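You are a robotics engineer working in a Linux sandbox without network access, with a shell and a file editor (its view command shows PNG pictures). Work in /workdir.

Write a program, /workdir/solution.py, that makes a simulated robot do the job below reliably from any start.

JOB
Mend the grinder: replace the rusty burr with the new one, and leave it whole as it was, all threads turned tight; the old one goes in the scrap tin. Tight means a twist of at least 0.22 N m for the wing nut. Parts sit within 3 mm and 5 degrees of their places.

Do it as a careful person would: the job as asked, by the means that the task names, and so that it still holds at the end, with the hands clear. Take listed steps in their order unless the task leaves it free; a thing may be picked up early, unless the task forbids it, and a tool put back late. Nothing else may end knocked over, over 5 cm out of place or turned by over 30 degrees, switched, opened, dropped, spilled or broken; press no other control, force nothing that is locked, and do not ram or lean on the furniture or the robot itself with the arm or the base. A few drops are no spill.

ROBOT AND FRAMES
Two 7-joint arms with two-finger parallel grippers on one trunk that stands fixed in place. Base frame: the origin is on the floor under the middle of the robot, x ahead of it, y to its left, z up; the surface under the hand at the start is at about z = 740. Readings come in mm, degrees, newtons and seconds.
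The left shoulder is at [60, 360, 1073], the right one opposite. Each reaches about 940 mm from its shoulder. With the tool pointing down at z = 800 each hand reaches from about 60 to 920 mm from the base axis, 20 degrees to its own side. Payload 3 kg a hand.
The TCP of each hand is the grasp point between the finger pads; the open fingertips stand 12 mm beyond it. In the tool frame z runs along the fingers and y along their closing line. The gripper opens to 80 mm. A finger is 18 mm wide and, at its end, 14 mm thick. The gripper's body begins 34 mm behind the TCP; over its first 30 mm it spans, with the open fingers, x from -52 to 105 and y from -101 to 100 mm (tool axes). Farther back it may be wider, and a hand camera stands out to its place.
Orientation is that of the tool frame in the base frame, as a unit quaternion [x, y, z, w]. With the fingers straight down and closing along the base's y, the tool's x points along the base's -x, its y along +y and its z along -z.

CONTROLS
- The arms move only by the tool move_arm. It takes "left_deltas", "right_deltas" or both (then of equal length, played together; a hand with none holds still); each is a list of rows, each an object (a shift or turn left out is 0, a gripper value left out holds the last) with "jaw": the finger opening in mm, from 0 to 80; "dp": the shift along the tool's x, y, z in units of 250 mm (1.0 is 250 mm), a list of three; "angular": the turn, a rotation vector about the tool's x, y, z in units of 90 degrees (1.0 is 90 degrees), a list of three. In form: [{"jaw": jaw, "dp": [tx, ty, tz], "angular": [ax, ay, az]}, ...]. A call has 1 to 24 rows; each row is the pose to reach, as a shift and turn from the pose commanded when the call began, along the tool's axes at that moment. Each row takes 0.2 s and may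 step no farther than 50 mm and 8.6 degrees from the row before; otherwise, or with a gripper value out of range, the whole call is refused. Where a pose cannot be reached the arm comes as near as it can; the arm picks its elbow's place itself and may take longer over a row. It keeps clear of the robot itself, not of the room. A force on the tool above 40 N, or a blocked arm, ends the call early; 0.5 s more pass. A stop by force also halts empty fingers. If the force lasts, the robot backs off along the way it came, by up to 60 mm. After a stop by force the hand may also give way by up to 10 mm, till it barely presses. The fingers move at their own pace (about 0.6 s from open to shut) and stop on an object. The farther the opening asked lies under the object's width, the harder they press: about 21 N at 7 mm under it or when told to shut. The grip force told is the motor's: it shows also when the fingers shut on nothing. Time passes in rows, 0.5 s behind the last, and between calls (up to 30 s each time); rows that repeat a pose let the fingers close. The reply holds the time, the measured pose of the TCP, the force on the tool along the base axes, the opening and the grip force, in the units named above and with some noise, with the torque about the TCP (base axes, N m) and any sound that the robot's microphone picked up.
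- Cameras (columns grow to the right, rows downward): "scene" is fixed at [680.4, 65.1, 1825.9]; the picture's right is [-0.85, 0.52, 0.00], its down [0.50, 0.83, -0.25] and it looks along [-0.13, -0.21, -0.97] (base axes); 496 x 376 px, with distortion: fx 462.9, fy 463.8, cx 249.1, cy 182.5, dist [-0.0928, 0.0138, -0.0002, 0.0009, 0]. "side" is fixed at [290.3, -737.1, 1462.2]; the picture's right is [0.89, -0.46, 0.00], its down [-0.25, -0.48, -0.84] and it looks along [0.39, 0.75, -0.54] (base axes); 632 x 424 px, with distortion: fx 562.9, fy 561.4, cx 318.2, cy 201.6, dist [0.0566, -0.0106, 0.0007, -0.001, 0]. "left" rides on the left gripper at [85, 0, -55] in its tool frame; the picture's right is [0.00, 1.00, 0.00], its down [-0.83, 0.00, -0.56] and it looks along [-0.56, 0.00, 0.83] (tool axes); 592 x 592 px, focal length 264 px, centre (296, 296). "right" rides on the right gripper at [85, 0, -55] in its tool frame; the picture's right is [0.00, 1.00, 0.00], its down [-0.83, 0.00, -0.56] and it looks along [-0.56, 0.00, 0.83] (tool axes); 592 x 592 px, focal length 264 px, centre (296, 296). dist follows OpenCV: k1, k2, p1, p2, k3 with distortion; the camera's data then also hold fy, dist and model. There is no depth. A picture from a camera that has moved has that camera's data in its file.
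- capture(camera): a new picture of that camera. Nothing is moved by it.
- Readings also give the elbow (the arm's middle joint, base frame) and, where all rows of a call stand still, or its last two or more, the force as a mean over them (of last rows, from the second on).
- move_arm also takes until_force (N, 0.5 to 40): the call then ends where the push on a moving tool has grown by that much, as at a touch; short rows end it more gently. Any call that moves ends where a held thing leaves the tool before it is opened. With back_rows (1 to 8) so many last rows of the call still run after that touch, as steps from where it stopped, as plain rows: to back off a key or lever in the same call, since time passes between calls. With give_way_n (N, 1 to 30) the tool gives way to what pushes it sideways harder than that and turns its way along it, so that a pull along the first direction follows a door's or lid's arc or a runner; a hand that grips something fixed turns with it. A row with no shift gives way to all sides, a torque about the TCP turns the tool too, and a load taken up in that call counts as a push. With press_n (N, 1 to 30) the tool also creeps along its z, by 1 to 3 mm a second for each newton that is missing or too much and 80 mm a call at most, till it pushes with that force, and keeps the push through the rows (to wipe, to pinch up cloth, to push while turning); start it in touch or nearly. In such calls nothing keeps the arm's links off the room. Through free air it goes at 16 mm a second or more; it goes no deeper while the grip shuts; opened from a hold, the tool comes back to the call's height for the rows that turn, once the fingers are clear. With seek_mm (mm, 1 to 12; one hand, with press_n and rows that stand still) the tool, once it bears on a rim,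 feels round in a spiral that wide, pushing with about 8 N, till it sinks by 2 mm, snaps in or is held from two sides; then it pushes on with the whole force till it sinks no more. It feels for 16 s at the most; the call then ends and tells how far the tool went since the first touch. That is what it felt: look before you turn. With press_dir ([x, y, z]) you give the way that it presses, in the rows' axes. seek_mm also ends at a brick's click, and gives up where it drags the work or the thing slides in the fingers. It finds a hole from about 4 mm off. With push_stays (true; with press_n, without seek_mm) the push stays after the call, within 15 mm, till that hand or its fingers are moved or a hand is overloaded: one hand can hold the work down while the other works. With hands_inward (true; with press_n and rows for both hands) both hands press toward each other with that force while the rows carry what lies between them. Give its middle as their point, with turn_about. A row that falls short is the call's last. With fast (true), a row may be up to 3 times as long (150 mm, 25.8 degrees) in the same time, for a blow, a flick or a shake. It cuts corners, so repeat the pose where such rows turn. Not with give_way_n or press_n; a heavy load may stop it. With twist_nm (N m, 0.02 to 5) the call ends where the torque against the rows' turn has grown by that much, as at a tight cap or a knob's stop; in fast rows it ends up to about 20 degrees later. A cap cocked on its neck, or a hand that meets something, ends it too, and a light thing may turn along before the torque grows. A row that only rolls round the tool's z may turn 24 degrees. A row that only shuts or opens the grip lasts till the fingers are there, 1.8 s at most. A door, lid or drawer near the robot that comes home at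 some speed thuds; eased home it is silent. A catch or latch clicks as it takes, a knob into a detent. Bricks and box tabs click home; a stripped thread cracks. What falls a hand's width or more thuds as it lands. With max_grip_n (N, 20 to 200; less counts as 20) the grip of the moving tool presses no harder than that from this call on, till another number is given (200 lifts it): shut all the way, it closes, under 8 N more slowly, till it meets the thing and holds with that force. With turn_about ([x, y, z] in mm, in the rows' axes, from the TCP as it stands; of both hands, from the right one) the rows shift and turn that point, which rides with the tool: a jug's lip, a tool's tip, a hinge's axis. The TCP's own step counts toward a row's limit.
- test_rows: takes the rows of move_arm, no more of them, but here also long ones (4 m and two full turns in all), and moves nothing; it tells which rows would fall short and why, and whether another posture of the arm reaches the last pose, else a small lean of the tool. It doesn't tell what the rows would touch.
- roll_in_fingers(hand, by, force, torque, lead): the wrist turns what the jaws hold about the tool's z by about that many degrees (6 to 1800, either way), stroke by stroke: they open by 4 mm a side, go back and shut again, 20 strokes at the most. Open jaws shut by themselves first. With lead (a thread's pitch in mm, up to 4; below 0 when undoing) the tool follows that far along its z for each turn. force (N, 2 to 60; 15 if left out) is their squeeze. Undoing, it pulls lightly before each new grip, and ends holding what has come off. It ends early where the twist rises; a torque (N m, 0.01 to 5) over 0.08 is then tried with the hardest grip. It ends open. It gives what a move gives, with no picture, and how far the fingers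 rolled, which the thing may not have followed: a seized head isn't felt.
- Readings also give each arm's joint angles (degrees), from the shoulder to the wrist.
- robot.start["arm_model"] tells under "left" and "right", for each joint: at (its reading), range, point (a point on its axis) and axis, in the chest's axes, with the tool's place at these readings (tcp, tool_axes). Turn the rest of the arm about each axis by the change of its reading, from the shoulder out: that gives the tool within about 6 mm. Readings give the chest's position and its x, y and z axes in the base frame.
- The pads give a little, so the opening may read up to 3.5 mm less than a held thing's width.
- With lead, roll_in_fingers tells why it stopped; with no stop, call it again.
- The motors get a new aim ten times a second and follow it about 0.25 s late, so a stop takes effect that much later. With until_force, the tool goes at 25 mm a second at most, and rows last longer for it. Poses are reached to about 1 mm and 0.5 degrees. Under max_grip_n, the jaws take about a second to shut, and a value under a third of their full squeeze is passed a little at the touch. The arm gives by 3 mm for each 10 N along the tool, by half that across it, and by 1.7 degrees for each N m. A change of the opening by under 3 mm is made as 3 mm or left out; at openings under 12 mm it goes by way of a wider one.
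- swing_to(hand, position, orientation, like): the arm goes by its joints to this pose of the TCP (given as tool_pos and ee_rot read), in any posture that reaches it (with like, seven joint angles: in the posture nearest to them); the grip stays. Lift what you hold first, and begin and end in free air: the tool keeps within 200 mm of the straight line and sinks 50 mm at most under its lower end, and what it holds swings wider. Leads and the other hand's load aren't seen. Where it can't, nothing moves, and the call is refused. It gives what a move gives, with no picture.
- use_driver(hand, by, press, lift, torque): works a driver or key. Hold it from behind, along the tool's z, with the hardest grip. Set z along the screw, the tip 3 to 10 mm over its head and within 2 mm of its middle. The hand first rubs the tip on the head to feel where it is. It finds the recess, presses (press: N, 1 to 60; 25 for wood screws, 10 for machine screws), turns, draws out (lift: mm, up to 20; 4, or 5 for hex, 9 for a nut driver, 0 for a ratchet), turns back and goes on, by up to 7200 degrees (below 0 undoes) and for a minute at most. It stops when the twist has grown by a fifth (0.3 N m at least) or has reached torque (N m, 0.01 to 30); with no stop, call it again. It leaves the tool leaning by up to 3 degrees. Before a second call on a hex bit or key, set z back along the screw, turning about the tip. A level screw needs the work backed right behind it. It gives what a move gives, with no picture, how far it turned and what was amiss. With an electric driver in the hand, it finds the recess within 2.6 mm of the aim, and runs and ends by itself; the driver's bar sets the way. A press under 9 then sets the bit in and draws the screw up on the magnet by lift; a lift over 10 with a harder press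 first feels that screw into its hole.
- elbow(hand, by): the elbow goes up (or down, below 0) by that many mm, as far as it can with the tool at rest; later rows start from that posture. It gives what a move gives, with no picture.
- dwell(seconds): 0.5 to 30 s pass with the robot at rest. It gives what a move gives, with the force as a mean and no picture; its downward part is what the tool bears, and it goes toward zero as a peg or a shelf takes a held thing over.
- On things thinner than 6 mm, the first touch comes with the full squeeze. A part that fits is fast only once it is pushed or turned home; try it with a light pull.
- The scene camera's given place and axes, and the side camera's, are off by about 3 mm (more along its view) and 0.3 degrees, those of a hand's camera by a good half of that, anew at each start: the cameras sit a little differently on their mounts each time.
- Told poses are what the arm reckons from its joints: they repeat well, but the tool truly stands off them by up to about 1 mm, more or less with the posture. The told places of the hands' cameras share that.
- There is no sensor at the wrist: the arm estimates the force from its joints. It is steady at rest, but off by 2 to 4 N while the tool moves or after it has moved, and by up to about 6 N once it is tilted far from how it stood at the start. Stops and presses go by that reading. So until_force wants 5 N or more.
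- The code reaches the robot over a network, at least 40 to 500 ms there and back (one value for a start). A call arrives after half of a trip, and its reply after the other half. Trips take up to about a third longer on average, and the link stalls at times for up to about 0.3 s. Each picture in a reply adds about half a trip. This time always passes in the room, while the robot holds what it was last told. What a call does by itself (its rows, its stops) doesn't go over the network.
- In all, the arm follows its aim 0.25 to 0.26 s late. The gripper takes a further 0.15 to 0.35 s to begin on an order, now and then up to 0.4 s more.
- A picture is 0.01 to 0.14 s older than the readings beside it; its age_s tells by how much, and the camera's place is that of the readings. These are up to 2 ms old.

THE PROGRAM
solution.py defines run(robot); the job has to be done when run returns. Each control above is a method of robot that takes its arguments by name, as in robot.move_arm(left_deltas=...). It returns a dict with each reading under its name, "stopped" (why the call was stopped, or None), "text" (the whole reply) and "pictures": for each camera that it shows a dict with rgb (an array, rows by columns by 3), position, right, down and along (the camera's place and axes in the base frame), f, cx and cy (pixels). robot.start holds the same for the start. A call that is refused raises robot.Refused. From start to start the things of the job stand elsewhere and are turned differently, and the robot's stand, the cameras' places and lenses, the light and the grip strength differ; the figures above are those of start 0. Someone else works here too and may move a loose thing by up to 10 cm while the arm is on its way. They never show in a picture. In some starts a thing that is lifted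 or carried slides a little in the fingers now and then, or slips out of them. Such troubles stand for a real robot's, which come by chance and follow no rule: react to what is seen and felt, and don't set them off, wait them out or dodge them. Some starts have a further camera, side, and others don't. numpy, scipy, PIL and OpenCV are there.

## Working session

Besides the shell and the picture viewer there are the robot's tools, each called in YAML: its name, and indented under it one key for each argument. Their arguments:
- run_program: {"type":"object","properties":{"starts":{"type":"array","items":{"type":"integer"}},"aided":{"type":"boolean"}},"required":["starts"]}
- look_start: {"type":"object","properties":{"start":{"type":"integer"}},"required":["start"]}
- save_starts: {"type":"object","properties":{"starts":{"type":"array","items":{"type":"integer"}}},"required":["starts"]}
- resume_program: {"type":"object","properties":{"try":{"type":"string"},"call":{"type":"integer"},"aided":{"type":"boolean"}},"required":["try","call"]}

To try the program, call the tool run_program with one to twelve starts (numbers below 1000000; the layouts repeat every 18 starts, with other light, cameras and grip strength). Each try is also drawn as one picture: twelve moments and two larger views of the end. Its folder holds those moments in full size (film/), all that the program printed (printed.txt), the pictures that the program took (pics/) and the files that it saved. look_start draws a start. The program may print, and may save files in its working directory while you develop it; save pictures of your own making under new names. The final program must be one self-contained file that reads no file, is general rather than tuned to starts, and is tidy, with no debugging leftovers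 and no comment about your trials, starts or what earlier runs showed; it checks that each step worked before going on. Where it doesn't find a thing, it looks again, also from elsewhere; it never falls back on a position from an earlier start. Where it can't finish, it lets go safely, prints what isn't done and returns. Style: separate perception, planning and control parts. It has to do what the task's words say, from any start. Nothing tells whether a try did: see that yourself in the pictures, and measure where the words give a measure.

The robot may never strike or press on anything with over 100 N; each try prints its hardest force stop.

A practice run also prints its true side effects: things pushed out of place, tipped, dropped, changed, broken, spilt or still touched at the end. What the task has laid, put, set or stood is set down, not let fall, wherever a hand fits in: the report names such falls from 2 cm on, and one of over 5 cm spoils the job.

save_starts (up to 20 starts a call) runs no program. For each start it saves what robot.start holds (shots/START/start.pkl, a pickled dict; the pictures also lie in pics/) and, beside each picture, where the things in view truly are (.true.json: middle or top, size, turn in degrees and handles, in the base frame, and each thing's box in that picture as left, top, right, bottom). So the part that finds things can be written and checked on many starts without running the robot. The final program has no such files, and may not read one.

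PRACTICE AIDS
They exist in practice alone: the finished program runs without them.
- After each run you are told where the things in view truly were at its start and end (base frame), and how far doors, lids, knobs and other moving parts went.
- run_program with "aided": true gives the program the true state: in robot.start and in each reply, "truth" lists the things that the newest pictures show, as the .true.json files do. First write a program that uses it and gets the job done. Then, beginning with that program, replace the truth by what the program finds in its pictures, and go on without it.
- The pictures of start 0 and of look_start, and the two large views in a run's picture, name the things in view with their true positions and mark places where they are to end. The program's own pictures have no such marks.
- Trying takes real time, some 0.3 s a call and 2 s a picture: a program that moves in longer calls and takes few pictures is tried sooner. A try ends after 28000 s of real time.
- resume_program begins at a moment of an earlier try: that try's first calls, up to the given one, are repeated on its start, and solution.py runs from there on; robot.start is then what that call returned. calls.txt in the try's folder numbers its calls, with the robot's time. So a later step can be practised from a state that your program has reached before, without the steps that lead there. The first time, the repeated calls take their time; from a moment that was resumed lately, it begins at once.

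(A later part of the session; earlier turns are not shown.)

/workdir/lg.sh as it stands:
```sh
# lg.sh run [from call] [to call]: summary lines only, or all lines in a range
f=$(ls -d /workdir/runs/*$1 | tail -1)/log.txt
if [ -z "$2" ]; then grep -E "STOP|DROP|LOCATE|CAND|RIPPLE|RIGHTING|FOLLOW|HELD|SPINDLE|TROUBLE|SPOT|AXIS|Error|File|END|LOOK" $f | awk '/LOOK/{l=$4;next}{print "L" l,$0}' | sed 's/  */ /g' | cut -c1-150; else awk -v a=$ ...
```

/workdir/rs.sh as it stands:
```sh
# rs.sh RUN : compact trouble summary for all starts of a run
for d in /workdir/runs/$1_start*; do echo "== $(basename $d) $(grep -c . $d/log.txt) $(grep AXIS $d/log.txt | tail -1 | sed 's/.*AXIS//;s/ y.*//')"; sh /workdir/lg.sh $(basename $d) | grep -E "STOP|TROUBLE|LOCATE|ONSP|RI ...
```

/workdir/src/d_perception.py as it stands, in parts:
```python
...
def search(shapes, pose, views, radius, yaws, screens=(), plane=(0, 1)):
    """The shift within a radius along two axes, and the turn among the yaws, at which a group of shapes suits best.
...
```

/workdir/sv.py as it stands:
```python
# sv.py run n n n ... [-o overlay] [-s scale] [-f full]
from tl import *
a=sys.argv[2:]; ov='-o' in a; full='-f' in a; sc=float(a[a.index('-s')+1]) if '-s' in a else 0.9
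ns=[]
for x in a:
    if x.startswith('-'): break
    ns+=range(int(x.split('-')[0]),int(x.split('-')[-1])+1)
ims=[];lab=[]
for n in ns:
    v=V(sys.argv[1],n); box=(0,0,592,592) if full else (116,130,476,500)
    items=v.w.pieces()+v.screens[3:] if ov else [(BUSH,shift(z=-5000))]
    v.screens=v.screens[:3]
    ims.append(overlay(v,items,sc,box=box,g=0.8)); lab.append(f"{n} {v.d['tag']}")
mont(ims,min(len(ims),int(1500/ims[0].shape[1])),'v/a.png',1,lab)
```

run_program:
  starts: [45,46,47,48,49,50,51,52,53,54,55,56]
  aided: true

```text
start 45: the program ran to its end; ended at 1276 s after 541 calls; force stops 1, the hardest at 40 N; side effects: none; picture: runs/024_start45/film.png
truly, at the start (base frame, mm): burr middle [748.0, 0.0, 746.0], turned -33.0 degrees; grinder runner middle [770.0, -140.0, 861.0], turned -90.0 degrees; grinder bell middle [770.0, -140.0, 841.0], turned -90.0 degrees; grinder crank middle [770.0, -173.0, 916.0], turned -90.0 degrees; brass bush middle [770.0, -140.0, 909.0], turned -90.0 degrees; wing nut middle [770.0, -140.0, 924.0], turned -90.0 degrees; scrap tin top [759.0, 181.0, 744.0], turned -80.0 degrees; scrap tin middle [759.0, 181.0, 752.0], turned -80.0 degrees
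truly, at the end (base frame, mm): burr middle [770.0, -140.0, 811.0], turned -30.0 degrees; grinder runner middle [771.0, -140.0, 861.0], turned -90.0 degrees; grinder bell middle [770.0, -140.0, 841.0], turned -89.0 degrees; grinder crank middle [771.0, -173.0, 916.0], turned -90.0 degrees; brass bush middle [771.0, -140.0, 909.0], turned -90.0 degrees; wing nut middle [770.0, -140.0, 924.0], turned 21.0 degrees; rusty burr middle [759.0, 181.0, 750.0], turned -35.0 degrees; scrap tin top [759.0, 181.0, 744.0], turned -80.0 degrees; folded teal t-shirt middle [622.0, 755.0, 771.0], turned -89.0 degrees; folded teal t-shirt middle [625.0, 759.0, 750.0], turned -91.0 degrees
screw the wing nut tight: the wing nut slipped out of the fingers
Done: the new burr is fitted, the nut is tight and the rusty burr is in the tin.

start 46: the program ran to its end; ended at 1198 s after 449 calls; force stops 0; side effects: none; picture: runs/024_start46/film.png
truly, at the start (base frame, mm): burr middle [806.0, -142.0, 746.0], turned -36.0 degrees; grinder runner middle [720.0, -190.0, 861.0], turned -90.0 degrees; grinder bell middle [720.0, -190.0, 841.0], turned -90.0 degrees; grinder crank middle [720.0, -223.0, 916.0], turned -90.0 degrees; brass bush middle [720.0, -190.0, 909.0], turned -90.0 degrees; wing nut middle [720.0, -190.0, 924.0], turned -90.0 degrees; scrap tin top [755.0, 93.0, 744.0], turned -80.0 degrees
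truly, at the end (base frame, mm): burr middle [719.0, -190.0, 811.0], turned 160.0 degrees; grinder runner middle [720.0, -190.0, 861.0], turned -90.0 degrees; grinder bell middle [720.0, -190.0, 841.0], turned 153.0 degrees; grinder crank middle [691.0, -277.0, 754.0], turned -54.0 degrees; brass bush middle [549.0, -41.0, 744.0], turned -105.0 degrees; wing nut middle [569.0, -361.0, 751.0], turned 135.0 degrees; rusty burr middle [755.0, 93.0, 750.0], turned -34.0 degrees; scrap tin top [755.0, 93.0, 744.0], turned -80.0 degrees; folded teal t-shirt middle [572.0, 705.0, 771.0], turned -89.0 degrees; folded teal t-shirt middle [575.0, 709.0, 750.0], turned -91.0 degrees
take off the wing nut: the wing nut slipped out of the fingers
fit the bell: the bell slipped out of the fingers
fit the bell: the bell slipped out of the fingers
fit the crank: the crank slipped out of the fingers
Stopped: no hand can get at the crank. Not done: fit the crank; fit the bush; screw the wing nut tight; check the work.

start 47: the program ran to its end; ended at 1465 s after 592 calls; force stops 0; side effects: none; picture: runs/024_start47/film.png
truly, at the start (base frame, mm): burr middle [611.0, -138.0, 746.0], turned -69.0 degrees; grinder runner middle [820.0, -140.0, 861.0], turned -90.0 degrees; grinder bell middle [820.0, -140.0, 841.0], turned -90.0 degrees; grinder crank middle [820.0, -173.0, 916.0], turned -90.0 degrees; brass bush middle [820.0, -140.0, 909.0], turned -90.0 degrees; wing nut middle [820.0, -140.0, 924.0], turned -90.0 degrees; scrap tin top [756.0, -2.0, 744.0], turned -169.0 degrees
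truly, at the end (base frame, mm): burr middle [821.0, -140.0, 811.0], turned -84.0 degrees; grinder runner middle [820.0, -139.0, 861.0], turned -90.0 degrees; grinder bell middle [820.0, -140.0, 841.0], turned -92.0 degrees; grinder crank middle [820.0, -172.0, 916.0], turned -91.0 degrees; brass bush middle [821.0, -140.0, 909.0], turned -91.0 degrees; wing nut middle [820.0, -140.0, 924.0], turned -32.0 degrees; rusty burr middle [755.0, -1.0, 750.0], turned -64.0 degrees; scrap tin top [756.0, -2.0, 744.0], turned -169.0 degrees; folded teal t-shirt middle [672.0, 755.0, 771.0], turned -89.0 degrees; folded teal t-shirt middle [675.0, 759.0, 750.0], turned -91.0 degrees
Done: the new burr is fitted, the nut is tight and the rusty burr is in the tin.
withdraw: the hand was held up on its way

start 48: the program ran to its end; ended at 1220 s after 550 calls; force stops 0; side effects: none; picture: runs/024_start48/film.png
truly, at the start (base frame, mm): burr middle [607.0, -71.0, 746.0], turned 165.0 degrees; grinder runner middle [670.0, -190.0, 861.0], turned -90.0 degrees; grinder bell middle [670.0, -190.0, 841.0], turned -90.0 degrees; grinder crank middle [670.0, -223.0, 916.0], turned -90.0 degrees; brass bush middle [670.0, -190.0, 909.0], turned -90.0 degrees; wing nut middle [670.0, -190.0, 924.0], turned -90.0 degrees; scrap tin top [775.0, 82.0, 744.0], turned -65.0 degrees
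truly, at the end (base frame, mm): burr middle [670.0, -190.0, 811.0], turned 165.0 degrees; grinder runner middle [670.0, -189.0, 861.0], turned -90.0 degrees; grinder bell middle [670.0, -190.0, 841.0], turned -82.0 degrees; grinder crank middle [670.0, -222.0, 916.0], turned -90.0 degrees; brass bush middle [671.0, -189.0, 909.0], turned -20.0 degrees; wing nut middle [670.0, -190.0, 924.0], turned -37.0 degrees; rusty burr middle [777.0, 82.0, 750.0], turned -110.0 degrees; scrap tin top [775.0, 82.0, 744.0], turned -65.0 degrees
fit the bush: the fingers did not get a proper hold
fit the bush: the bush is not where it was
Done: the new burr is fitted, the nut is tight and the rusty burr is in the tin.

start 49: the program ran to its end; ended at 1412 s after 517 calls; force stops 0; side effects: none; picture: runs/024_start49/film.png
truly, at the start (base frame, mm): burr middle [769.0, -170.0, 746.0], turned 23.0 degrees; grinder runner middle [770.0, -40.0, 861.0], turned -90.0 degrees; grinder bell middle [770.0, -40.0, 841.0], turned -90.0 degrees; grinder crank middle [770.0, -73.0, 916.0], turned -90.0 degrees; brass bush middle [770.0, -40.0, 909.0], turned -90.0 degrees; wing nut middle [770.0, -40.0, 924.0], turned -90.0 degrees; scrap tin top [632.0, 192.0, 744.0], turned -120.0 degrees; scrap tin middle [632.0, 192.0, 752.0], turned -120.0 degrees
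truly, at the end (base frame, mm): burr middle [770.0, -39.0, 811.0], turned -7.0 degrees; grinder runner middle [770.0, -39.0, 861.0], turned -180.0 degrees; grinder bell middle [770.0, -40.0, 841.0], turned -83.0 degrees; grinder crank middle [770.0, -72.0, 916.0], turned -91.0 degrees; brass bush middle [771.0, -40.0, 909.0], turned -91.0 degrees; wing nut middle [770.0, -40.0, 924.0], turned 27.0 degrees; rusty burr middle [631.0, 194.0, 750.0], turned -90.0 degrees; scrap tin top [631.0, 193.0, 744.0], turned -120.0 degrees; folded teal t-shirt middle [622.0, 855.0, 771.0], turned -89.0 degrees; folded teal t-shirt middle [625.0, 859.0, 750.0], turned -91.0 degrees
Done: the new burr is fitted, the nut is tight and the rusty burr is in the tin.

start 50: the program ran to its end; ended at 1124 s after 493 calls; force stops 0; side effects: none; picture: runs/024_start50/film.png
truly, at the start (base frame, mm): burr middle [585.0, 32.0, 746.0], turned -63.0 degrees; grinder runner middle [670.0, -140.0, 861.0], turned -90.0 degrees; grinder bell middle [670.0, -140.0, 841.0], turned -90.0 degrees; grinder crank middle [670.0, -173.0, 916.0], turned -90.0 degrees; brass bush middle [670.0, -140.0, 909.0], turned -90.0 degrees; wing nut middle [670.0, -140.0, 924.0], turned -90.0 degrees; scrap tin top [721.0, 58.0, 744.0], turned -82.0 degrees
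truly, at the end (base frame, mm): burr middle [670.0, -139.0, 811.0], turned -108.0 degrees; grinder runner middle [671.0, -139.0, 861.0], turned -91.0 degrees; grinder bell middle [670.0, -141.0, 841.0], turned -109.0 degrees; grinder crank middle [670.0, -172.0, 916.0], turned -91.0 degrees; brass bush middle [671.0, -140.0, 909.0], turned -91.0 degrees; wing nut middle [670.0, -140.0, 924.0], turned 24.0 degrees; rusty burr middle [722.0, 58.0, 750.0], turned -67.0 degrees; scrap tin top [721.0, 58.0, 744.0], turned -82.0 degrees; folded teal t-shirt middle [522.0, 755.0, 771.0], turned -89.0 degrees; folded teal t-shirt middle [525.0, 759.0, 750.0], turned -91.0 degrees
Done: the new burr is fitted, the nut is tight and the rusty burr is in the tin.

start 51: the program ran to its end; ended at 470 s after 211 calls; force stops 19, the hardest at 57 N; side effects: none; picture: runs/024_start51/film.png
truly, at the start (base frame, mm): burr middle [651.0, -131.0, 746.0], turned 151.0 degrees; grinder runner middle [720.0, 10.0, 861.0], turned -90.0 degrees; grinder bell middle [720.0, 10.0, 841.0], turned -90.0 degrees; grinder crank middle [720.0, -23.0, 916.0], turned -90.0 degrees; brass bush middle [720.0, 10.0, 909.0], turned -90.0 degrees; wing nut middle [720.0, 10.0, 924.0], turned -90.0 degrees; scrap tin top [645.0, 279.0, 744.0], turned -102.0 degrees; scrap tin middle [645.0, 279.0, 752.0], turned -102.0 degrees
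truly, at the end (base frame, mm): burr middle [651.0, -131.0, 746.0], turned 151.0 degrees; grinder runner middle [570.0, -440.0, 784.0], turned -150.0 degrees; grinder bell middle [470.0, -200.0, 781.0], turned -28.0 degrees; grinder crank middle [711.0, -300.0, 764.0], turned 60.0 degrees; brass bush middle [490.0, -41.0, 744.0], turned -104.0 degrees; wing nut middle [510.0, 100.0, 751.0], turned -179.0 degrees; rusty burr middle [720.0, 11.0, 811.0], turned -89.0 degrees; scrap tin top [645.0, 279.0, 744.0], turned -102.0 degrees; folded teal t-shirt middle [572.0, 905.0, 771.0], turned -89.0 degrees
put the rusty burr in the tin: the rusty burr has shifted in the fingers
put the rusty burr in the tin: the hand was held up on its way
put the rusty burr in the tin: the hand was held up on its way
put the rusty burr in the tin: the hand was held up on its way
put the rusty burr in the tin: the hand was held up on its way
put the rusty burr in the tin: the hand was held up on its way
put the rusty burr in the tin: the hand was held up on its way
put the rusty burr in the tin: the hand was held up on its way
put the rusty burr in the tin: the hand was held up on its way
put the rusty burr in the tin: the hand was held up on its way
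Stopped: could not put the rusty burr in the tin. Not done: put the rusty burr in the tin; fit the new burr; fit the runner; fit the bell; fit the crank; fit the bush; screw the wing nut tight; check the work.
set down what is held: the hand was held up on its way
set down what is held: the hand was held up on its way
set down what is held: the hand was held up on its way
set down what is held: the hand was held up on its way
set down what is held: the hand was held up on its way
set down what is held: the hand was held up on its way
set down what is held: the hand was held up on its way
set down what is held: the hand was held up on its way
set down what is held: the hand was held up on its way
set down what is held: the hand was held up on its way
Stopped: could not set down what is held.

start 52: the program ran to its end; ended at 1296 s after 583 calls; force stops 0; side effects: none; picture: runs/024_start52/film.png
truly, at the start (base frame, mm): burr middle [515.0, -106.0, 746.0], turned 60.0 degrees; grinder runner middle [670.0, -240.0, 861.0], turned -90.0 degrees; grinder bell middle [670.0, -240.0, 841.0], turned -90.0 degrees; grinder crank middle [670.0, -273.0, 916.0], turned -90.0 degrees; brass bush middle [670.0, -240.0, 909.0], turned -90.0 degrees; wing nut middle [670.0, -240.0, 924.0], turned -90.0 degrees; scrap tin top [642.0, -86.0, 744.0], turned 80.0 degrees
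truly, at the end (base frame, mm): burr middle [669.0, -240.0, 811.0], turned 60.0 degrees; grinder runner middle [670.0, -240.0, 861.0], turned -90.0 degrees; grinder bell middle [670.0, -240.0, 841.0], turned -86.0 degrees; grinder crank middle [670.0, -272.0, 916.0], turned -91.0 degrees; brass bush middle [671.0, -239.0, 909.0], turned -74.0 degrees; wing nut middle [670.0, -240.0, 924.0], turned -5.0 degrees; rusty burr middle [642.0, -84.0, 750.0], turned -115.0 degrees; scrap tin top [642.0, -85.0, 744.0], turned 80.0 degrees; folded teal t-shirt middle [522.0, 655.0, 771.0], turned -89.0 degrees; folded teal t-shirt middle [525.0, 660.0, 750.0], turned -91.0 degrees
take off the bush: the bush slipped out of the fingers
take off the bush: the bush slipped out of the fingers
screw the wing nut tight: the wing nut slipped out of the fingers
Done: the new burr is fitted, the nut is tight and the rusty burr is in the tin.

start 53: the program ran to its end; ended at 1156 s after 488 calls; force stops 0; side effects: none; picture: runs/024_start53/film.png
truly, at the start (base frame, mm): burr middle [505.0, -163.0, 746.0], turned -54.0 degrees; grinder runner middle [670.0, -190.0, 861.0], turned -90.0 degrees; grinder bell middle [670.0, -190.0, 841.0], turned -90.0 degrees; grinder crank middle [670.0, -223.0, 916.0], turned -90.0 degrees; brass bush middle [670.0, -190.0, 909.0], turned -90.0 degrees; wing nut middle [670.0, -190.0, 924.0], turned -90.0 degrees; scrap tin top [681.0, 18.0, 744.0], turned -179.0 degrees; scrap tin middle [681.0, 18.0, 752.0], turned -179.0 degrees
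truly, at the end (base frame, mm): burr middle [670.0, -190.0, 811.0], turned -84.0 degrees; grinder runner middle [670.0, -189.0, 861.0], turned -90.0 degrees; grinder bell middle [670.0, -190.0, 841.0], turned -99.0 degrees; grinder crank middle [670.0, -222.0, 916.0], turned -91.0 degrees; brass bush middle [671.0, -190.0, 909.0], turned -91.0 degrees; wing nut middle [670.0, -190.0, 924.0], turned 18.0 degrees; rusty burr middle [681.0, 19.0, 750.0], turned -88.0 degrees; scrap tin top [681.0, 18.0, 744.0], turned -179.0 degrees; folded teal t-shirt middle [522.0, 705.0, 771.0], turned -89.0 degrees; folded teal t-shirt middle [525.0, 709.0, 750.0], turned -91.0 degrees
Done: the new burr is fitted, the nut is tight and the rusty burr is in the tin.

start 54: the program ran to its end; ended at 1296 s after 508 calls; force stops 0; side effects: none; picture: runs/024_start54/film.png
truly, at the start (base frame, mm): burr middle [617.0, -82.0, 746.0], turned 121.0 degrees; grinder runner middle [670.0, -190.0, 861.0], turned -90.0 degrees; grinder bell middle [670.0, -190.0, 841.0], turned -90.0 degrees; grinder crank middle [670.0, -223.0, 916.0], turned -90.0 degrees; brass bush middle [670.0, -190.0, 909.0], turned -90.0 degrees; wing nut middle [670.0, -190.0, 924.0], turned -90.0 degrees; scrap tin top [597.0, 129.0, 744.0], turned -57.0 degrees; scrap tin middle [597.0, 129.0, 752.0], turned -57.0 degrees
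truly, at the end (base frame, mm): burr middle [670.0, -189.0, 811.0], turned 75.0 degrees; grinder runner middle [670.0, -189.0, 861.0], turned -90.0 degrees; grinder bell middle [671.0, -190.0, 841.0], turned -92.0 degrees; grinder crank middle [671.0, -222.0, 916.0], turned -90.0 degrees; brass bush middle [671.0, -189.0, 909.0], turned -61.0 degrees; wing nut middle [670.0, -190.0, 924.0], turned 20.0 degrees; rusty burr middle [595.0, 130.0, 750.0], turned -27.0 degrees; scrap tin top [597.0, 129.0, 744.0], turned -57.0 degrees; folded teal t-shirt middle [522.0, 705.0, 771.0], turned -89.0 degrees; folded teal t-shirt middle [525.0, 710.0, 750.0], turned -91.0 degrees
fit the bush: the bush slipped out of the fingers
Done: the new burr is fitted, the nut is tight and the rusty burr is in the tin.

start 55: the program ran to its end; ended at 845 s after 363 calls; force stops 4, the hardest at 60 N; side effects: none; picture: runs/024_start55/film.png
truly, at the start (base frame, mm): burr middle [673.0, -58.0, 746.0], turned -116.0 degrees; grinder runner middle [720.0, -190.0, 861.0], turned -90.0 degrees; grinder bell middle [720.0, -190.0, 841.0], turned -90.0 degrees; grinder crank middle [720.0, -223.0, 916.0], turned -90.0 degrees; brass bush middle [720.0, -190.0, 909.0], turned -90.0 degrees; wing nut middle [720.0, -190.0, 924.0], turned -90.0 degrees; scrap tin top [660.0, 108.0, 744.0], turned -93.0 degrees; scrap tin middle [660.0, 108.0, 752.0], turned -93.0 degrees
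truly, at the end (base frame, mm): burr middle [453.0, 84.0, 828.0], turned -108.0 degrees; grinder runner middle [590.0, -540.0, 784.0], turned -150.0 degrees; grinder bell middle [451.0, 81.0, 781.0], turned -33.0 degrees; grinder crank middle [491.0, -100.0, 764.0], turned 150.0 degrees; brass bush middle [710.0, -420.0, 744.0], turned -89.0 degrees; wing nut middle [569.0, -361.0, 751.0], turned 138.0 degrees; rusty burr middle [661.0, 109.0, 750.0], turned -36.0 degrees; scrap tin top [661.0, 108.0, 744.0], turned -92.0 degrees; folded teal t-shirt middle [572.0, 705.0, 771.0], turned -89.0 degrees; folded teal t-shirt middle [575.0, 709.0, 750.0], turned -91.0 degrees
take off the bush: the bush slipped out of the fingers
take off the bush: the hand was held up on its way
take off the bush: the hand was held up on its way
take off the bush: the hand was held up on its way
take off the bush: the hand was held up on its way
take off the bush: the bush slipped out of the fingers
take off the crank: the crank had shifted
put the rusty burr in the tin: the scrap tin is not where it was
fit the new burr: the new burr slipped out of the fingers
Stopped: dev stop. Not done: fit the new burr; fit the runner; fit the bell; fit the crank; fit the bush; screw the wing nut tight; check the work.

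start 56: the program ran to its end; ended at 1355 s after 518 calls; force stops 0; side effects: none; picture: runs/024_start56/film.png
truly, at the start (base frame, mm): burr middle [587.0, -51.0, 746.0], turned 151.0 degrees; grinder runner middle [670.0, -140.0, 861.0], turned -90.0 degrees; grinder bell middle [670.0, -140.0, 841.0], turned -90.0 degrees; grinder crank middle [670.0, -173.0, 916.0], turned -90.0 degrees; brass bush middle [670.0, -140.0, 909.0], turned -90.0 degrees; wing nut middle [670.0, -140.0, 924.0], turned -90.0 degrees; scrap tin top [721.0, 159.0, 744.0], turned -111.0 degrees; scrap tin middle [721.0, 159.0, 752.0], turned -111.0 degrees
truly, at the end (base frame, mm): burr middle [670.0, -140.0, 811.0], turned 91.0 degrees; grinder runner middle [670.0, -140.0, 861.0], turned -91.0 degrees; grinder bell middle [670.0, -141.0, 841.0], turned -99.0 degrees; grinder crank middle [670.0, -173.0, 916.0], turned -91.0 degrees; brass bush middle [671.0, -140.0, 909.0], turned -91.0 degrees; wing nut middle [670.0, -140.0, 924.0], turned 83.0 degrees; rusty burr middle [722.0, 159.0, 750.0], turned -6.0 degrees; scrap tin top [721.0, 159.0, 744.0], turned -110.0 degrees; folded teal t-shirt middle [522.0, 755.0, 771.0], turned -89.0 degrees; folded teal t-shirt middle [525.0, 759.0, 750.0], turned -91.0 degrees
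Done: the new burr is fitted, the nut is tight and the rusty burr is in the tin.
```

```bash
cd /workdir && sh rs.sh 024 130 | grep -v "^$" | awk '/^==/{p=($2~/start(45|46|47|48|55)/)} p' | cut -c1-135; sh lg.sh 024_start51 | grep -v "FOLLOW\|HELD" | head -12
```

```text
== 024_start45 627  [ 770.  -140.3  740.5]
c118 287s STOP empty_hand.lay.release [566.5, -88.2, 752.6] : the force on the tool passed its limit at 40 N (the rea
c393 866s STOP start_nut.fetch.take [667.8, -341.4, 831.5] : SLIP; 
c401 885s LOCATE wing nut 0.69 [ 668. -342.] [ 667. -342.2 740.4] y135.7 t0.0 err [ 0. -0.2 0.3] tyaw 136 ttilt 0
113:-0.28 92:0.01 8:0.13 -24:0.23 -26:0.53 -29:0.56 -32:0.74 
== 024_start46 548  [ 719.8 -190.1  740.3]
c66 186s STOP lay [569.7, -360.8, 889.8] : SLIP; 
c73 202s LOCATE wing nut 0.63 [ 570. -364.] [ 570. -362.7 740.6] y134.1 t0.0 err [-0. 0.3 0.5] tyaw 134 ttilt 0
c236 556s RIGHTING new burr ('right', 54, 'l5', array([ 1., -0., 14.]))
c340 793s STOP line_up.look_from.travel [509.0, 119.9, 1016.3] : SLIP; 
c348 814s LOCATE bell 0.74 [477. 9.] [489.2 46. 787.1] y-15.4 t104.7 err [-0.2 -0.2 -0.3] tyaw -9 ttilt 105
c348 814s RIGHTING bell ('right', 54, 'l40', array([63., -0., 30.]))
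c374 894s LOCATE bell 0.61 [ 649. -581.] [ 611.5 -591.6 787.4] y105.1 t104.8 err [-0.1 -0. -0.1] tyaw 111 ttilt 105
c374 894s RIGHTING bell ('right', 54, 'l40', array([63., -0., 30.]))
c417 1006s STOP line_up.look_from.travel [709.5, -306.2, 958.7] : SLIP; 
c424 1028s LOCATE crank 0.52 [ 693. -276.] [ 653. -263.5 755.5] y-54.1 t84.2 err [1. 1.2 0.6] tyaw -54 ttilt 85
c430 1057s LOCATE crank 0.24 [ 819. -194.] [ 838.4 -240.1 808.2] y72.3 t149.3 err [146.5 57.3 18.7] tyaw -54 ttilt 85
c436 1086s LOCATE crank 0.30 [ 695. -325.] [ 695.7 -339.5 762.1] y119.0 t83.1 err [ 10.1 -21.9 8.4] tyaw -54 ttilt 85
c442 1124s LOCATE crank 0.54 [ 667. -292.] [ 653.1 -263.6 755.7] y-54.2 t84.1 err [1.1 1. 0.9] tyaw -54 ttilt 85
c448 1162s LOCATE crank 0.35 [762. 38.] [746.8 29.6 756.4] y11.4 t77.9 err [ 83.6 336.6 3.9] tyaw -54 ttilt 85
c448 1162s LOCATE crank 0.62 [1135. -556.] [1107.7 -526.3 754.8] y-10.2 t78.5 err [ 445. -278.8 2. ] tyaw -54 ttilt 85
c448 1162s RIGHTING crank None
c448 1162s TROUBLE no hand can get at the crank
== 024_start47 599  [ 820.3 -140.3  740.6]
c591 1464s TROUBLE the hand was held up on its way
-83:0.75 -59:0.24 121:0.14 100:0.2 97:0.43 95:0.87 93:1.34 
== 024_start48 637  [ 669.7 -189.9  740.4]
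c377 801s TROUBLE the fingers did not get a proper hold
c380 804s TROUBLE the bush is not where it was
c387 815s LOCATE bush 0.79 [ 630. -456.] [ 628.2 -454.8 740.6] y0.0 t0.0 err [-0.7 0.2 0.6] tyaw -109 ttilt 0
121:-0.15 100:-0.17 98:0.36 96:0.81 93:0.23 91:0.63 88:1.05 
== 024_start55 464  [ 719.9 -190.2  740.6]
c85 220s STOP lay [712.0, -378.7, 979.1] : SLIP; 
c92 232s LOCATE bush 0.74 [ 688. -271.] [ 687.8 -270.9 740.9] y0.0 t0.0 err [-0.2 -0.9 0.9] tyaw -112 ttilt 0
c92 232s RIGHTING bush ('right', 28, 'l35', array([-9., 0., 13.]))
c95 245s STOP approach.look_from.travel [694.8, -274.0, 944.1] : the force on the tool passed its limit at 53 N (the
c95 245s TROUBLE the hand was held up on its way
c95 245s RIGHTING bush ('right', 28, 'l35', array([-9., 0., 13.]))
c97 248s STOP approach.look_from.travel [693.2, -272.4, 945.0] : the force on the tool passed its limit at 49 N (the 
c97 248s TROUBLE the hand was held up on its way
c97 248s RIGHTING bush ('right', 28, 'l35', array([-9., 0., 13.]))
c99 251s STOP approach.look_from.travel [693.3, -273.2, 944.2] : the force on the tool passed its limit at 42 N (the 
c99 251s TROUBLE the hand was held up on its way
c99 251s RIGHTING bush ('right', 28, 'l35', array([-9., 0., 13.]))
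c101 255s STOP approach.look_from.travel [695.0, -273.0, 943.0] : the force on the tool passed its limit at 60 N (the
c101 255s TROUBLE the hand was held up on its way
c101 255s RIGHTING bush ('right', 28, 'l35', array([-9., 0., 13.]))
c118 283s STOP park.take [689.7, -272.7, 824.9] : SLIP; 
c127 300s LOCATE bush 0.76 [ 688. -271.] [ 687.6 -269.8 741.1] y-0.0 t0.0 err [-0.4 0.2 1.1] tyaw -104 ttilt 0
c127 300s RIGHTING bush ('right', 28, 'l35', array([-9., 0., 13.]))
c149 351s TROUBLE the crank had shifted
c254 590s TROUBLE the scrap tin is not where it was
c261 605s LOCATE scrap tin 0.34 [663. 108.] [661.5 108.6 740.6] y87.5 t0.1 
c329 756s STOP line_up.look_from.travel [454.9, 79.0, 964.6] : SLIP; 
c344 794s LOCATE new burr 0.23 [611. 109.] [618.2 95.1 764.9] y101.6 t89.9 err [171.6 12.4 -63.1] tyaw -108 ttilt 0
c352 813s LOCATE new burr 0.15 [672. 169.] [686.5 149.8 770.1] y163.5 t81.8 err [231.7 59.6 -57. ] tyaw -108 ttilt 0
c356 822s LOCATE new burr 0.13 [618. 173.] [607.3 147.1 763.3] y93.5 t79.7 err [160.7 63.5 -63.5] tyaw -108 ttilt 0
c362 841s TROUBLE the new burr is not to be found
L3 c7 12s SPOT grinder [0.57, 0.57, 0.56] [722. 8.2 741.1] y90.0 t0.1 
L3 c7 12s AXIS [721.7 8.2 741. ] y-90.2 t0.0 err [ 1.7 -1.8 0.9] tyaw -90 ttilt 0
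L3 c7 12s SPOT scrap tin [0.63, 0.45, 0.45] [648.6 277.9 740.5] y77.5 t0.0 
L3 c7 12s SPOT new burr [0.74, 0.2, 0.34] [ 652.3 -132.5 741.2] y0.0 t0.0 err [ 1.3 -1.5 1.7] tyaw 151 ttilt 0
L6 c14 42s AXIS [719.8 10.1 740.6] y-90.1 t0.0 err [-0.2 0.1 0.5] tyaw -90 ttilt 0
L22 c186 421s STOP scrap.fetch.take [719.0, 5.4, 856.8] stopped in row 8 (right hand): the held thing left the tool; the commanded pose is now the mea
L22 c187 423s TROUBLE the rusty burr has shifted in the fingers
L22 c188 425s STOP lay.look_from.travel [719.7, 5.5, 857.1] stopped in row 3 (right hand): the force on the tool passed its limit at 46 N (the reading
L22 c188 425s TROUBLE the hand was held up on its way
L22 c189 428s STOP lay.look_from.travel [719.8, 5.4, 859.4] stopped in row 3 (right hand): the force on the tool passed its limit at 56 N (the reading
L22 c189 428s TROUBLE the hand was held up on its way
L22 c190 430s STOP lay.look_from.travel [719.8, 5.4, 859.4] stopped in row 3 (right hand): the force on the tool passed its limit at 45 N (the reading
```

```bash
cd /workdir && sh lg.sh 024_start51 178 211 | grep -v "STEP\|TROUBLE\|STOP" | cut -c1-175 | sed 's/the force on the tool passed its limit/LIMIT/' | awk 'NR<14||NR>26'; echo; sh lg.sh 024_start55 92 110 | grep -v "STEP\|STOP" | cut -c1-175; echo; sh lg.sh 024_start45 113 120 | cut -c1-175;  echo; sh lg.sh 024_start47 586 600 | cut -c1-175
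```

```text
c178 407s scrap.fetch.take r [720.1 6.2 835.8] y90 l56 e [ 0.4 -0.6 -0.7] gap 69.9 F [-1.1 -0.3 2.3] Tz 0.1 J-20,70,55,89,11,28,-96 
c179 408s scrap.fetch.take r [719.2 5.8 835.8] y90 l56 e [ 0.2 -1.1 -0.5] gap 69.9 F [-1.4 -0.6 2.4] Tz 0.02 J-20,70,55,89,11,28,-96 
c180 409s scrap.fetch.take r [719.1 6.8 835.7] y90 l56 e [-0.2 -0.6 -0.4] gap 69.9 F [-1.7 -0.9 2.3] Tz 0.03 J-20,70,55,89,11,28,-96 
c181 414s scrap.fetch.take r [719.3 6.4 819.6] y90 l56 e [ 0. -1. -0.4] gap 69.9 F [-2. -0.5 2.5] Tz 0.07 J-19,72,54,88,11,28,-96 {'until_force': 8} 
c182 415s scrap.fetch.take r [719.7 5.4 819.7] y90 l56 e [ 0.3 -0.9 0.1] gap 69.9 F [-1.7 -0.3 3.1] Tz 0.1 J-19,72,54,88,11,28,-97 
c183 416s scrap.fetch.take r [719.3 6.6 819.2] y90 l56 e [ 0.1 -0.6 -0.3] gap 69.9 F [-1.1 0. 2.5] Tz 0.13 J-19,72,54,88,11,28,-96 
c184 418s fetch.take.shut r [719.3 6.5 819.2] y90 l56 e [ 0.1 -0.7 -0.3] gap 53.8 F [-2. -1.1 4.2] Tz 0.09 J-19,72,54,88,11,28,-96 
c185 419s scrap.fetch.take r [719.7 5.8 819.3] y90 l56 e [ 0.4 -0.7 0.1] gap 53.8 F [-1.3 0.7 2.8] Tz 0.12 J-19,72,54,88,11,28,-97 
c188 425s lay.look_from.travel r [719.7 5.5 857.1] y89 l56 e [ 0.7 0.1 -101.8] gap 9.5 F [ 2.6 1.8 -1. ] Tz -0.04 J-21,68,56,91,11,28,-94 row 3 the force on the tool passed it
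c189 428s lay.look_from.travel r [719.8 5.4 859.4] y89 l55 e [ 0.1 -0.1 -99.5] gap 9.5 F [ 1.4 -0.4 3.2] Tz -0.04 J-21,67,56,91,11,28,-94 row 3 the force on the tool passed it
c190 430s lay.look_from.travel r [719.8 5.4 859.4] y89 l55 e [ 0. 0. -99.5] gap 9.5 F [ 3.7 2. -1.7] Tz 0.04 J-21,67,56,91,11,28,-94 row 3 the force on the tool passed its lim
c191 432s lay.look_from.travel r [719.7 5.4 861.7] y89 l55 e [ -0.1 0. -97.2] gap 9.5 F [-0.6 -3.4 11.9] Tz 0.02 J-20,67,56,91,11,28,-93 row 3 the force on the tool passed its
c192 435s lay.look_from.travel r [719.7 5.4 861.7] y89 l55 e [ 0. 0. -97.2] gap 9.5 F [ 4.8 1.9 -0.8] Tz 0.13 J-21,67,56,91,11,28,-93 row 3 the force on the tool passed its li
c206 458s lay.look_from.travel r [719.5 4.9 869.2] y88 l53 e [ 0. 0. -105.] gap 9.5 F [2.2 1. 0.7] Tz 0.11 J-20,65,55,92,9,27,-89 row 3 LIMIT 
c207 460s let_go r [719.5 4.9 869.2] y88 l53 e [ 0. 0. 128.6] gap 9.5 F [4.3 1.6 2.2] Tz 0.24 J-20,65,55,92,9,27,-90 {'until_force': 6.0} row 2 FORCE; the commanded pose now l
c208 462s let_go r [719.4 4.9 869. ] y88 l53 e [-0.1 0. -0.2] gap 69.9 F [-0.9 -1.1 1.7] Tz 0.14 J-20,65,55,92,9,28,-90 
c209 464s rest.travel r [718.2 4.6 893.5] y88 l53 e [-1.3 -0.3 -0.1] gap 69.9 F [-1.3 -0.7 1.4] Tz -0.08 J-21,62,56,93,10,28,-88 
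c211 470s rest.travel r [ 618.8 -595. 1081.6] y-0 l0 e [-1.4 -0.9 -1.5] gap 80.0 F [1. 1.7 0.6] Tz -0.01 J-46,10,25,104,-5,66,-20 
c211 470s END cpu 69

c92 232s LOOK 13
c92 232s CAND bush 1 ['0.54 [ 687. -272.] t0', '0.45 [ 685. -272.] t90'] truth [ 688. -270. 744.] t0
c92 232s CAND bush 1 ['0.43 [ 688. -271.] t0', '0.39 [ 684. -280.] t90'] truth [ 688. -270. 744.] t0
c92 232s LOCATE bush 0.74 [ 688. -271.] [ 687.8 -270.9 740.9] y0.0 t0.0 err [-0.2 -0.9 0.9] tyaw -112 ttilt 0
c92 232s RIGHTING bush ('right', 28, 'l35', array([-9., 0., 13.]))
c93 236s approach.look_from.travel r [ 658.9 -342.8 980.1] y68 l0 e [-0.1 0.1 0.4] gap 80.0 F [-0.5 0.1 0.4] Tz 0.16 J-36,18,40,113,-15,53,-56 
c95 245s approach.look_from.travel r [ 694.8 -274. 944.1] y-90 l36 e [ 7. -3.1 116.8] gap 46.0 F [-0.5 -2.8 2.4] Tz 0.17 J-24,27,27,108,32,50,68 row 13 the force on the tool p
c95 245s TROUBLE the hand was held up on its way
c95 245s RIGHTING bush ('right', 28, 'l35', array([-9., 0., 13.]))
c96 247s approach.look_from.travel r [ 694.4 -272.2 961. ] y-90 l35 e [-0.4 1.8 -0.5] gap 46.0 F [-0.7 -0.3 -1. ] Tz 0.22 J-24,25,26,108,32,52,69 
c97 248s approach.look_from.travel r [ 693.2 -272.4 945. ] y-90 l35 e [ 5.4 -1.5 117.7] gap 46.0 F [ 0.2 -2. 3.2] Tz 0.41 J-23,26,26,108,32,50,69 row 4 the force on the tool p
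c97 248s TROUBLE the hand was held up on its way
c97 248s RIGHTING bush ('right', 28, 'l35', array([-9., 0., 13.]))
c98 250s approach.look_from.travel r [ 692.5 -271.4 960.9] y-90 l35 e [-0.7 1. -0.3] gap 46.0 F [ 0. -0.4 0.4] Tz 0.12 J-23,25,26,108,31,52,70 
c99 251s approach.look_from.travel r [ 693.3 -273.2 944.2] y-90 l35 e [ 5.5 -2.3 116.9] gap 46.0 F [-0.7 -1.1 2.5] Tz 0.21 J-22,26,26,108,32,50,68 row 4 the force on the tool 
c99 251s TROUBLE the hand was held up on its way
c99 251s RIGHTING bush ('right', 28, 'l35', array([-9., 0., 13.]))
c100 253s approach.look_from.travel r [ 692.4 -271.9 960.8] y-90 l35 e [-0.9 1.3 -0.4] gap 46.0 F [-0.3 -0.5 -1. ] Tz 0.15 J-22,25,25,108,32,52,70 
c101 255s approach.look_from.travel r [ 695. -273. 943.] y-90 l35 e [ 7.2 -2.1 115.7] gap 46.0 F [-0.2 -2. 4.1] Tz 0.25 J-22,26,25,109,33,49,67 row 4 the force on the tool pas
c101 255s TROUBLE the hand was held up on its way
c101 255s RIGHTING bush ('right', 28, 'l35', array([-9., 0., 13.]))
c102 257s approach.look_from.travel r [ 694.7 -272.1 961.7] y-90 l35 e [-0.3 0.9 -0.1] gap 46.0 F [-0.3 0.1 -1.5] Tz 0.17 J-22,25,25,108,32,52,69 
c103 259s approach.look_from.travel r [ 685.5 -268.9 826.6] y-90 l35 e [-2.3 2. -0.7] gap 46.0 F [ 0.2 -0.4 0.7] Tz 0.36 J-19,39,23,107,32,42,64 
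c104 259s LOOK 14
c104 259s FOLLOW bush True 0.73 [ 687.2 -271.8 738.8] y-0.2 t7.5 err [-0.7 -1.3 -1.2] tyaw -112 ttilt 0
c105 261s park.take.approach r [ 685.1 -268.3 784.6] y-90 l28 e [-2.4 1.4 -0.4] gap 46.0 F [0.1 0.3 2.3] Tz 0.11 J-13,42,18,106,27,38,69 
c106 261s LOOK 15
c106 261s FOLLOW bush True 0.68 [ 687.3 -271.1 739.2] y-0.2 t0.0 err [-0.6 -1.1 -0.8] tyaw -112 ttilt 0
c107 263s park.take r [ 684.6 -269.3 771.2] y-90 l35 e [-2.7 1.8 -0.4] gap 46.0 F [ 0.9 -0.4 -0.4] Tz 0.25 J-20,46,24,105,31,37,62 
c108 264s park.take r [ 687.1 -270.7 771.2] y-90 l35 e [-3. 2.2 -0.8] gap 46.0 F [-0.7 1. 0.5] Tz 0.18 J-20,46,24,105,31,38,62 
c110 270s park.take r [ 687.1 -270.3 755.7] y-90 l35 e [-3. 2.6 -0.7] gap 46.0 F [-0.2 -0.7 1.2] Tz 0.29 J-19,48,23,104,31,37,62 {'until_force': 8} 

c113 279s lay.look_from.travel r [565.4 -88.1 783.3] y120 l0 e [-0.8 -0. -0.4] gap 28.4 F [ 0.4 0.6 -0.2] Tz -0.18 J-10,41,37,118,-43,35,-63 
c114 279s LOOK 14
c114 279s HELD crank [0.56, 0.6] [ 0.4 -0.1 0.2] [ 0.1 1.2 -0.3] err [ 0.2 0.1 -0. ] tyaw 120 ttilt 1
c115 281s park.empty_hand.lay r [565.3 -87.9 763.6] y120 l1 e [-0.8 0.1 -0.1] gap 28.4 F [ 0.9 -0.5 -0.3] Tz -0.08 J-9,44,35,117,-44,34,-63 
c116 282s park.empty_hand.lay r [566.1 -87.9 763.6] y120 l1 e [-0.9 0.3 -0.3] gap 28.4 F [ 1. -0.2 -0.5] Tz -0.19 J-9,44,36,117,-44,34,-63 
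c117 286s park.empty_hand.lay r [566.3 -88.2 752.7] y120 l1 e [-0.7 -0. 4.8] gap 28.4 F [1.1 1.3 1. ] Tz -0.08 J-9,45,34,116,-44,33,-63 {'until_force': 6.0} row 14 FORCE; the 
c118 287s STOP empty_hand.lay.release [566.5, -88.2, 752.6] stopped in row 1 (right hand): the force on the tool passed its limit at 40 N (the readings are from after the stop
c118 287s empty_hand.lay.release r [566.5 -88.2 752.6] y120 l1 e [-0.5 -0. -0.1] gap 39.6 F [0.7 1. 1.3] Tz 0.06 J-9,45,34,116,-44,33,-63 row 1 the force on the tool passed it
c119 289s empty_hand.lay.release r [566. -88.4 787.6] y120 l1 e [-0.5 -0.2 0. ] gap 31.4 F [ 1.1 0.1 -0.2] Tz -0.02 J-11,41,38,118,-41,35,-65 {'until_force': 15} 
c120 289s LOOK 15
c120 289s FOLLOW crank True 0.65 [566.9 -89.5 740.1] y119.7 t0.0 err [ 0.6 -0.1 0.6] tyaw 120 ttilt 0
c120 289s STEP take off the bell

c586 1447s grinder_views.look_from.travel r [ 820.5 -140.6 963.4] y29 l0 e [ 0.2 -0.3 -0.2] gap 80.0 F [-2. -0.7 1.1] Tz 0.24 J19,58,-6,45,6,78,-15 
c587 1447s LOOK 74
c588 1452s grinder_views.look_from.travel r [ 820.6 -140.3 963.5] y119 l0 e [ 0.3 -0. -0.1] gap 80.0 F [-2.7 0.8 0.3] Tz 0.22 J13,58,6,44,-6,78,-102 
c589 1452s LOOK 75
c589 1452s FOLLOW bell True 0.8 [ 820.4 -140.6 800.5] y75.9 t0.0 err [ 0.4 -0.6 0.5] tyaw -92 ttilt 0
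c589 1452s FOLLOW crank True 0.68 [ 820.4 -139.6 892.6] y-90.9 t0.0 err [-0.1 -0.3 1.1] tyaw -91 ttilt 1
c589 1452s FOLLOW bush True 0.75 [ 820.8 -139.5 905.5] y90.1 t0.0 err [-0.2 0.5 0.5] tyaw -91 ttilt 0
c589 1452s FOLLOW wing nut True 0.72 [ 820.2 -140.1 913.1] y-32.2 t0.0 err [ 0.2 -0.1 -0. ] tyaw -32 ttilt 0
c589 1452s STEP set down what is held
c589 1452s STEP let go
c589 1452s STEP withdraw
c591 1464s rest.travel r [ 614.3 -591.7 1081.7] y-1 l0 e [-5.8 2.3 -1.3] gap 80.0 F [-2.3 0.2 0.6] Tz 0.04 J-6,9,-18,106,3,66,-24 
c591 1464s TROUBLE the hand was held up on its way
c591 1464s STEP withdraw
c592 1465s rest.travel r [ 620.2 -594.2 1082.5] y-0 l0 e [ 0.1 -0.2 -0.5] gap 80.0 F [-1.9 0.8 0.1] Tz 0.26 J-6,10,-18,104,4,66,-25 
c592 1465s END cpu 95
```

```bash
cd /workdir && grep -h "LOCATE" runs/02[0-4]*/log.txt | python3 -c "
import sys,re,numpy as np,collections
D=collections.defaultdict(lambda:[[],[]])
for l in sys.stdin:
    m=re.search(r'LOCATE (.*?) (\d\.\d\d) .*err \[(.*?)\]',l)
    if m: D[m[1]][int(np.linalg.norm(np.array(m[3].split(),float))>4)].append(float(m[2]))
for k,(a,b) in D.items(): print(k,'TRUE',sorted(a),'FALSE',sorted(b)[-6:])
"; grep -h "twist_nm" runs/024_start47/log.txt | cut -c150-330 | sort | uniq -c | sort -rn | head -4; cat mc3.py | head -50
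```

```text
new burr TRUE [0.72, 0.73, 0.75] FALSE [0.13, 0.15, 0.23]
wing nut TRUE [0.63, 0.67, 0.68, 0.69, 0.7, 0.7, 0.72, 0.73] FALSE []
crank TRUE [0.52, 0.54, 0.54, 0.55, 0.6] FALSE [0.34, 0.35, 0.36, 0.37, 0.39, 0.62]
bush TRUE [0.68, 0.69, 0.69, 0.74, 0.76, 0.77, 0.78, 0.79] FALSE []
runner TRUE [0.6, 0.64, 0.68] FALSE []
bell TRUE [0.61, 0.74, 0.79] FALSE []
      8 wist_nm': 0.4}  
      6 ist_nm': 0.4}  
      6 _nm': 0.4}  
      4 nm': 0.4}  
from mc import *
import contextlib,io
j=mk(3); w=j.world; base={t:t.pose for t in w.things}
for part in (w.nut,w.bush,w.crank,w.bell,w.runner,w.new_burr):
  for rest in part.shape.rests[1:]+([shift(z=13)@turn(x=180)] if part is w.new_burr else []):
    for yaw in (20,130,250):
        for t in w.things: t.pose=base[t]
        for h in j.hands: h.aim=h.tool=h.home; h.part=None
        part.pose=shift(560,-380,740)@turn(z=yaw)@rest; LOG.clear(); t=time.time()
        try: j.park(part); res=''
        except (Failed,Retry) as e: res=f'FAIL {e}'
        import re
        print(part.name,'t%.0f'%tilt_of(rest),yaw,res,re.sub(r'->\S+ ','',' '.join(LOG)+' ').replace(part.name[:5],'')[:110],flush=True)
```

```bash
cd /workdir && grep -n "LOOK" runs/024_start46/log.txt | awk -F'[ :]+' '{printf "%s:%s ", $2,$5}' | tail -c 260; python3 sv.py 024_start46 54 55 56 -o -f -s 0.8
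```

```text
:50 c328:51 c330:52 c344:53 c346:54 c348:55 c351:56 c353:57 c370:58 c372:59 c374:60 c376:61 c378:62 c389:63 c391:64 c395:65 c402:66 c406:67 c408:68 c420:69 c422:70 c424:71 c427:72 c430:73 c432:74 c434:75 c436:76 c438:77 c440:78 c442:79 c444:80 c446:81 c448:82 
```

```bash
cd /workdir && python3 sv.py 024_start46 70 71 78 -o -s 1.3; cat mc.py; sed -n 1,30p mc2.py; grep -h "twist_nm" runs/024_start47/log.txt | grep -o "twist_nm.*" | sort | uniq -c | sort -rn | head -4
```

```text
# planning-only test: a part lies at a random place and in a random way near the grinder; can its step be planned?
import dry
from dry import *
def scatter(w,part,rng,spread=150):
    while True:
        rest=part.shape.rests[rng.integers(len(part.shape.rests))]
        if part.shape in (BURR,BUSH) and rng.random()<0.8: rest=part.shape.rests[0]
        a=rng.uniform(0,2*np.pi); r=rng.uniform(40,spread); P=w.axis[:3,3]+[r*np.cos(a),r*np.sin(a),0]
        pose=turn(z=rng.uniform(0,360))@rest; pose=shift(*(P-carry(pose,part.shape.middle))[:2],w.table)@pose
        pts=carry(pose,part.shape.skin)
        if not any(sh.touches(carry(inverse(po),pts),0.5) for sh,po in w.pieces(part)): return pose
def push_out(j,part):
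    t=time.time(); push=j.plan.pushing(part,j.hands)
    if push is None: raise Failed('no push')
    h,gap,a,b=push; way=(b-a)[:3,3]; part.pose=shift(*way-4*unit(way))@part.pose; LOG.append(f'PUSH{way[:2].round()} g{gap} l{180-tilt_of(a):.0f} {time.time()-t:.0f}s')
Job.push_out=push_out
def stage(s,k):
    j=mk(s)
    for name,step in j.steps()[2:k]: step()
    return j
if __name__=='__main__':
  import copy
  rng=np.random.default_rng(int(sys.argv[1]))
  for s in map(int,sys.argv[2:]):
    j=mk(s); w=j.world
    parts=[w.nut,w.bush,w.crank,w.bell,w.runner,w.old_burr,w.new_burr,w.runner,w.bell,w.crank,w.bush]
    for (name,step),part in zip(j.steps()[2:-2],parts):
        saved={t:t.pose for t in w.things}; hs=[(h.aim,h.gap) for h in j.hands]; hand=j.hand
        part.pose=P=scatter(w,part,rng); LOG.clear(); t=time.time()
        try: j.persist(name,step); res='ok'
        except (Failed,Retry) as e: res=f'FAIL {e}'
        print(s,name,'t%.0f'%tilt_of(P),(carry(P,part.shape.middle)-w.axis[:3,3])[:2].round(),res,' '.join(LOG)[:150],'%.0fs'%(time.time()-t),flush=True)
        if res!='ok': pickle.dump((s,name,part.name,{t.name:(P if t is part else saved[t]) for t in w.things}),open(f'mcf/{s}_{sys.argv[1]}_{name.replace(" ","_")}.pkl','wb'))
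        for t in w.things: t.pose=saved[t]
        for h,(a,g) in zip(j.hands,hs): h.aim=h.tool=a; h.gap=g; h.part=None
        j.hand=hand; step()
from mc import *
import contextlib,io
for f in sorted(glob.glob('mcf/*.pkl'))[int(sys.argv[1])::2]:
    s,name,pn,poses=pickle.load(open(f,'rb')); j=mk(s); w=j.world
    for t in w.things: t.pose=poses[t.name]
    part=[t for t in w.things if t.name==pn][0]; P=part.pose; LOG.clear(); t=time.time()
    try:
        with contextlib.redirect_stdout(io.StringIO()): j.persist(name,dict(j.steps())[name]); res='ok'
    except (Failed,Retry) as e: res=f'FAIL {e}'
    print(s,name[-8:],'t%.0f'%tilt_of(P),(carry(P,part.shape.middle)-w.axis[:3,3])[:2].round(),res,' '.join(LOG)[:130],'%.0fs'%(time.time()-t),flush=True)
     29 twist_nm': 0.4}  
      1 twist_nm': 0.4} row 20 the torque grew by the amount asked; the commanded pose is now the measured one 
```

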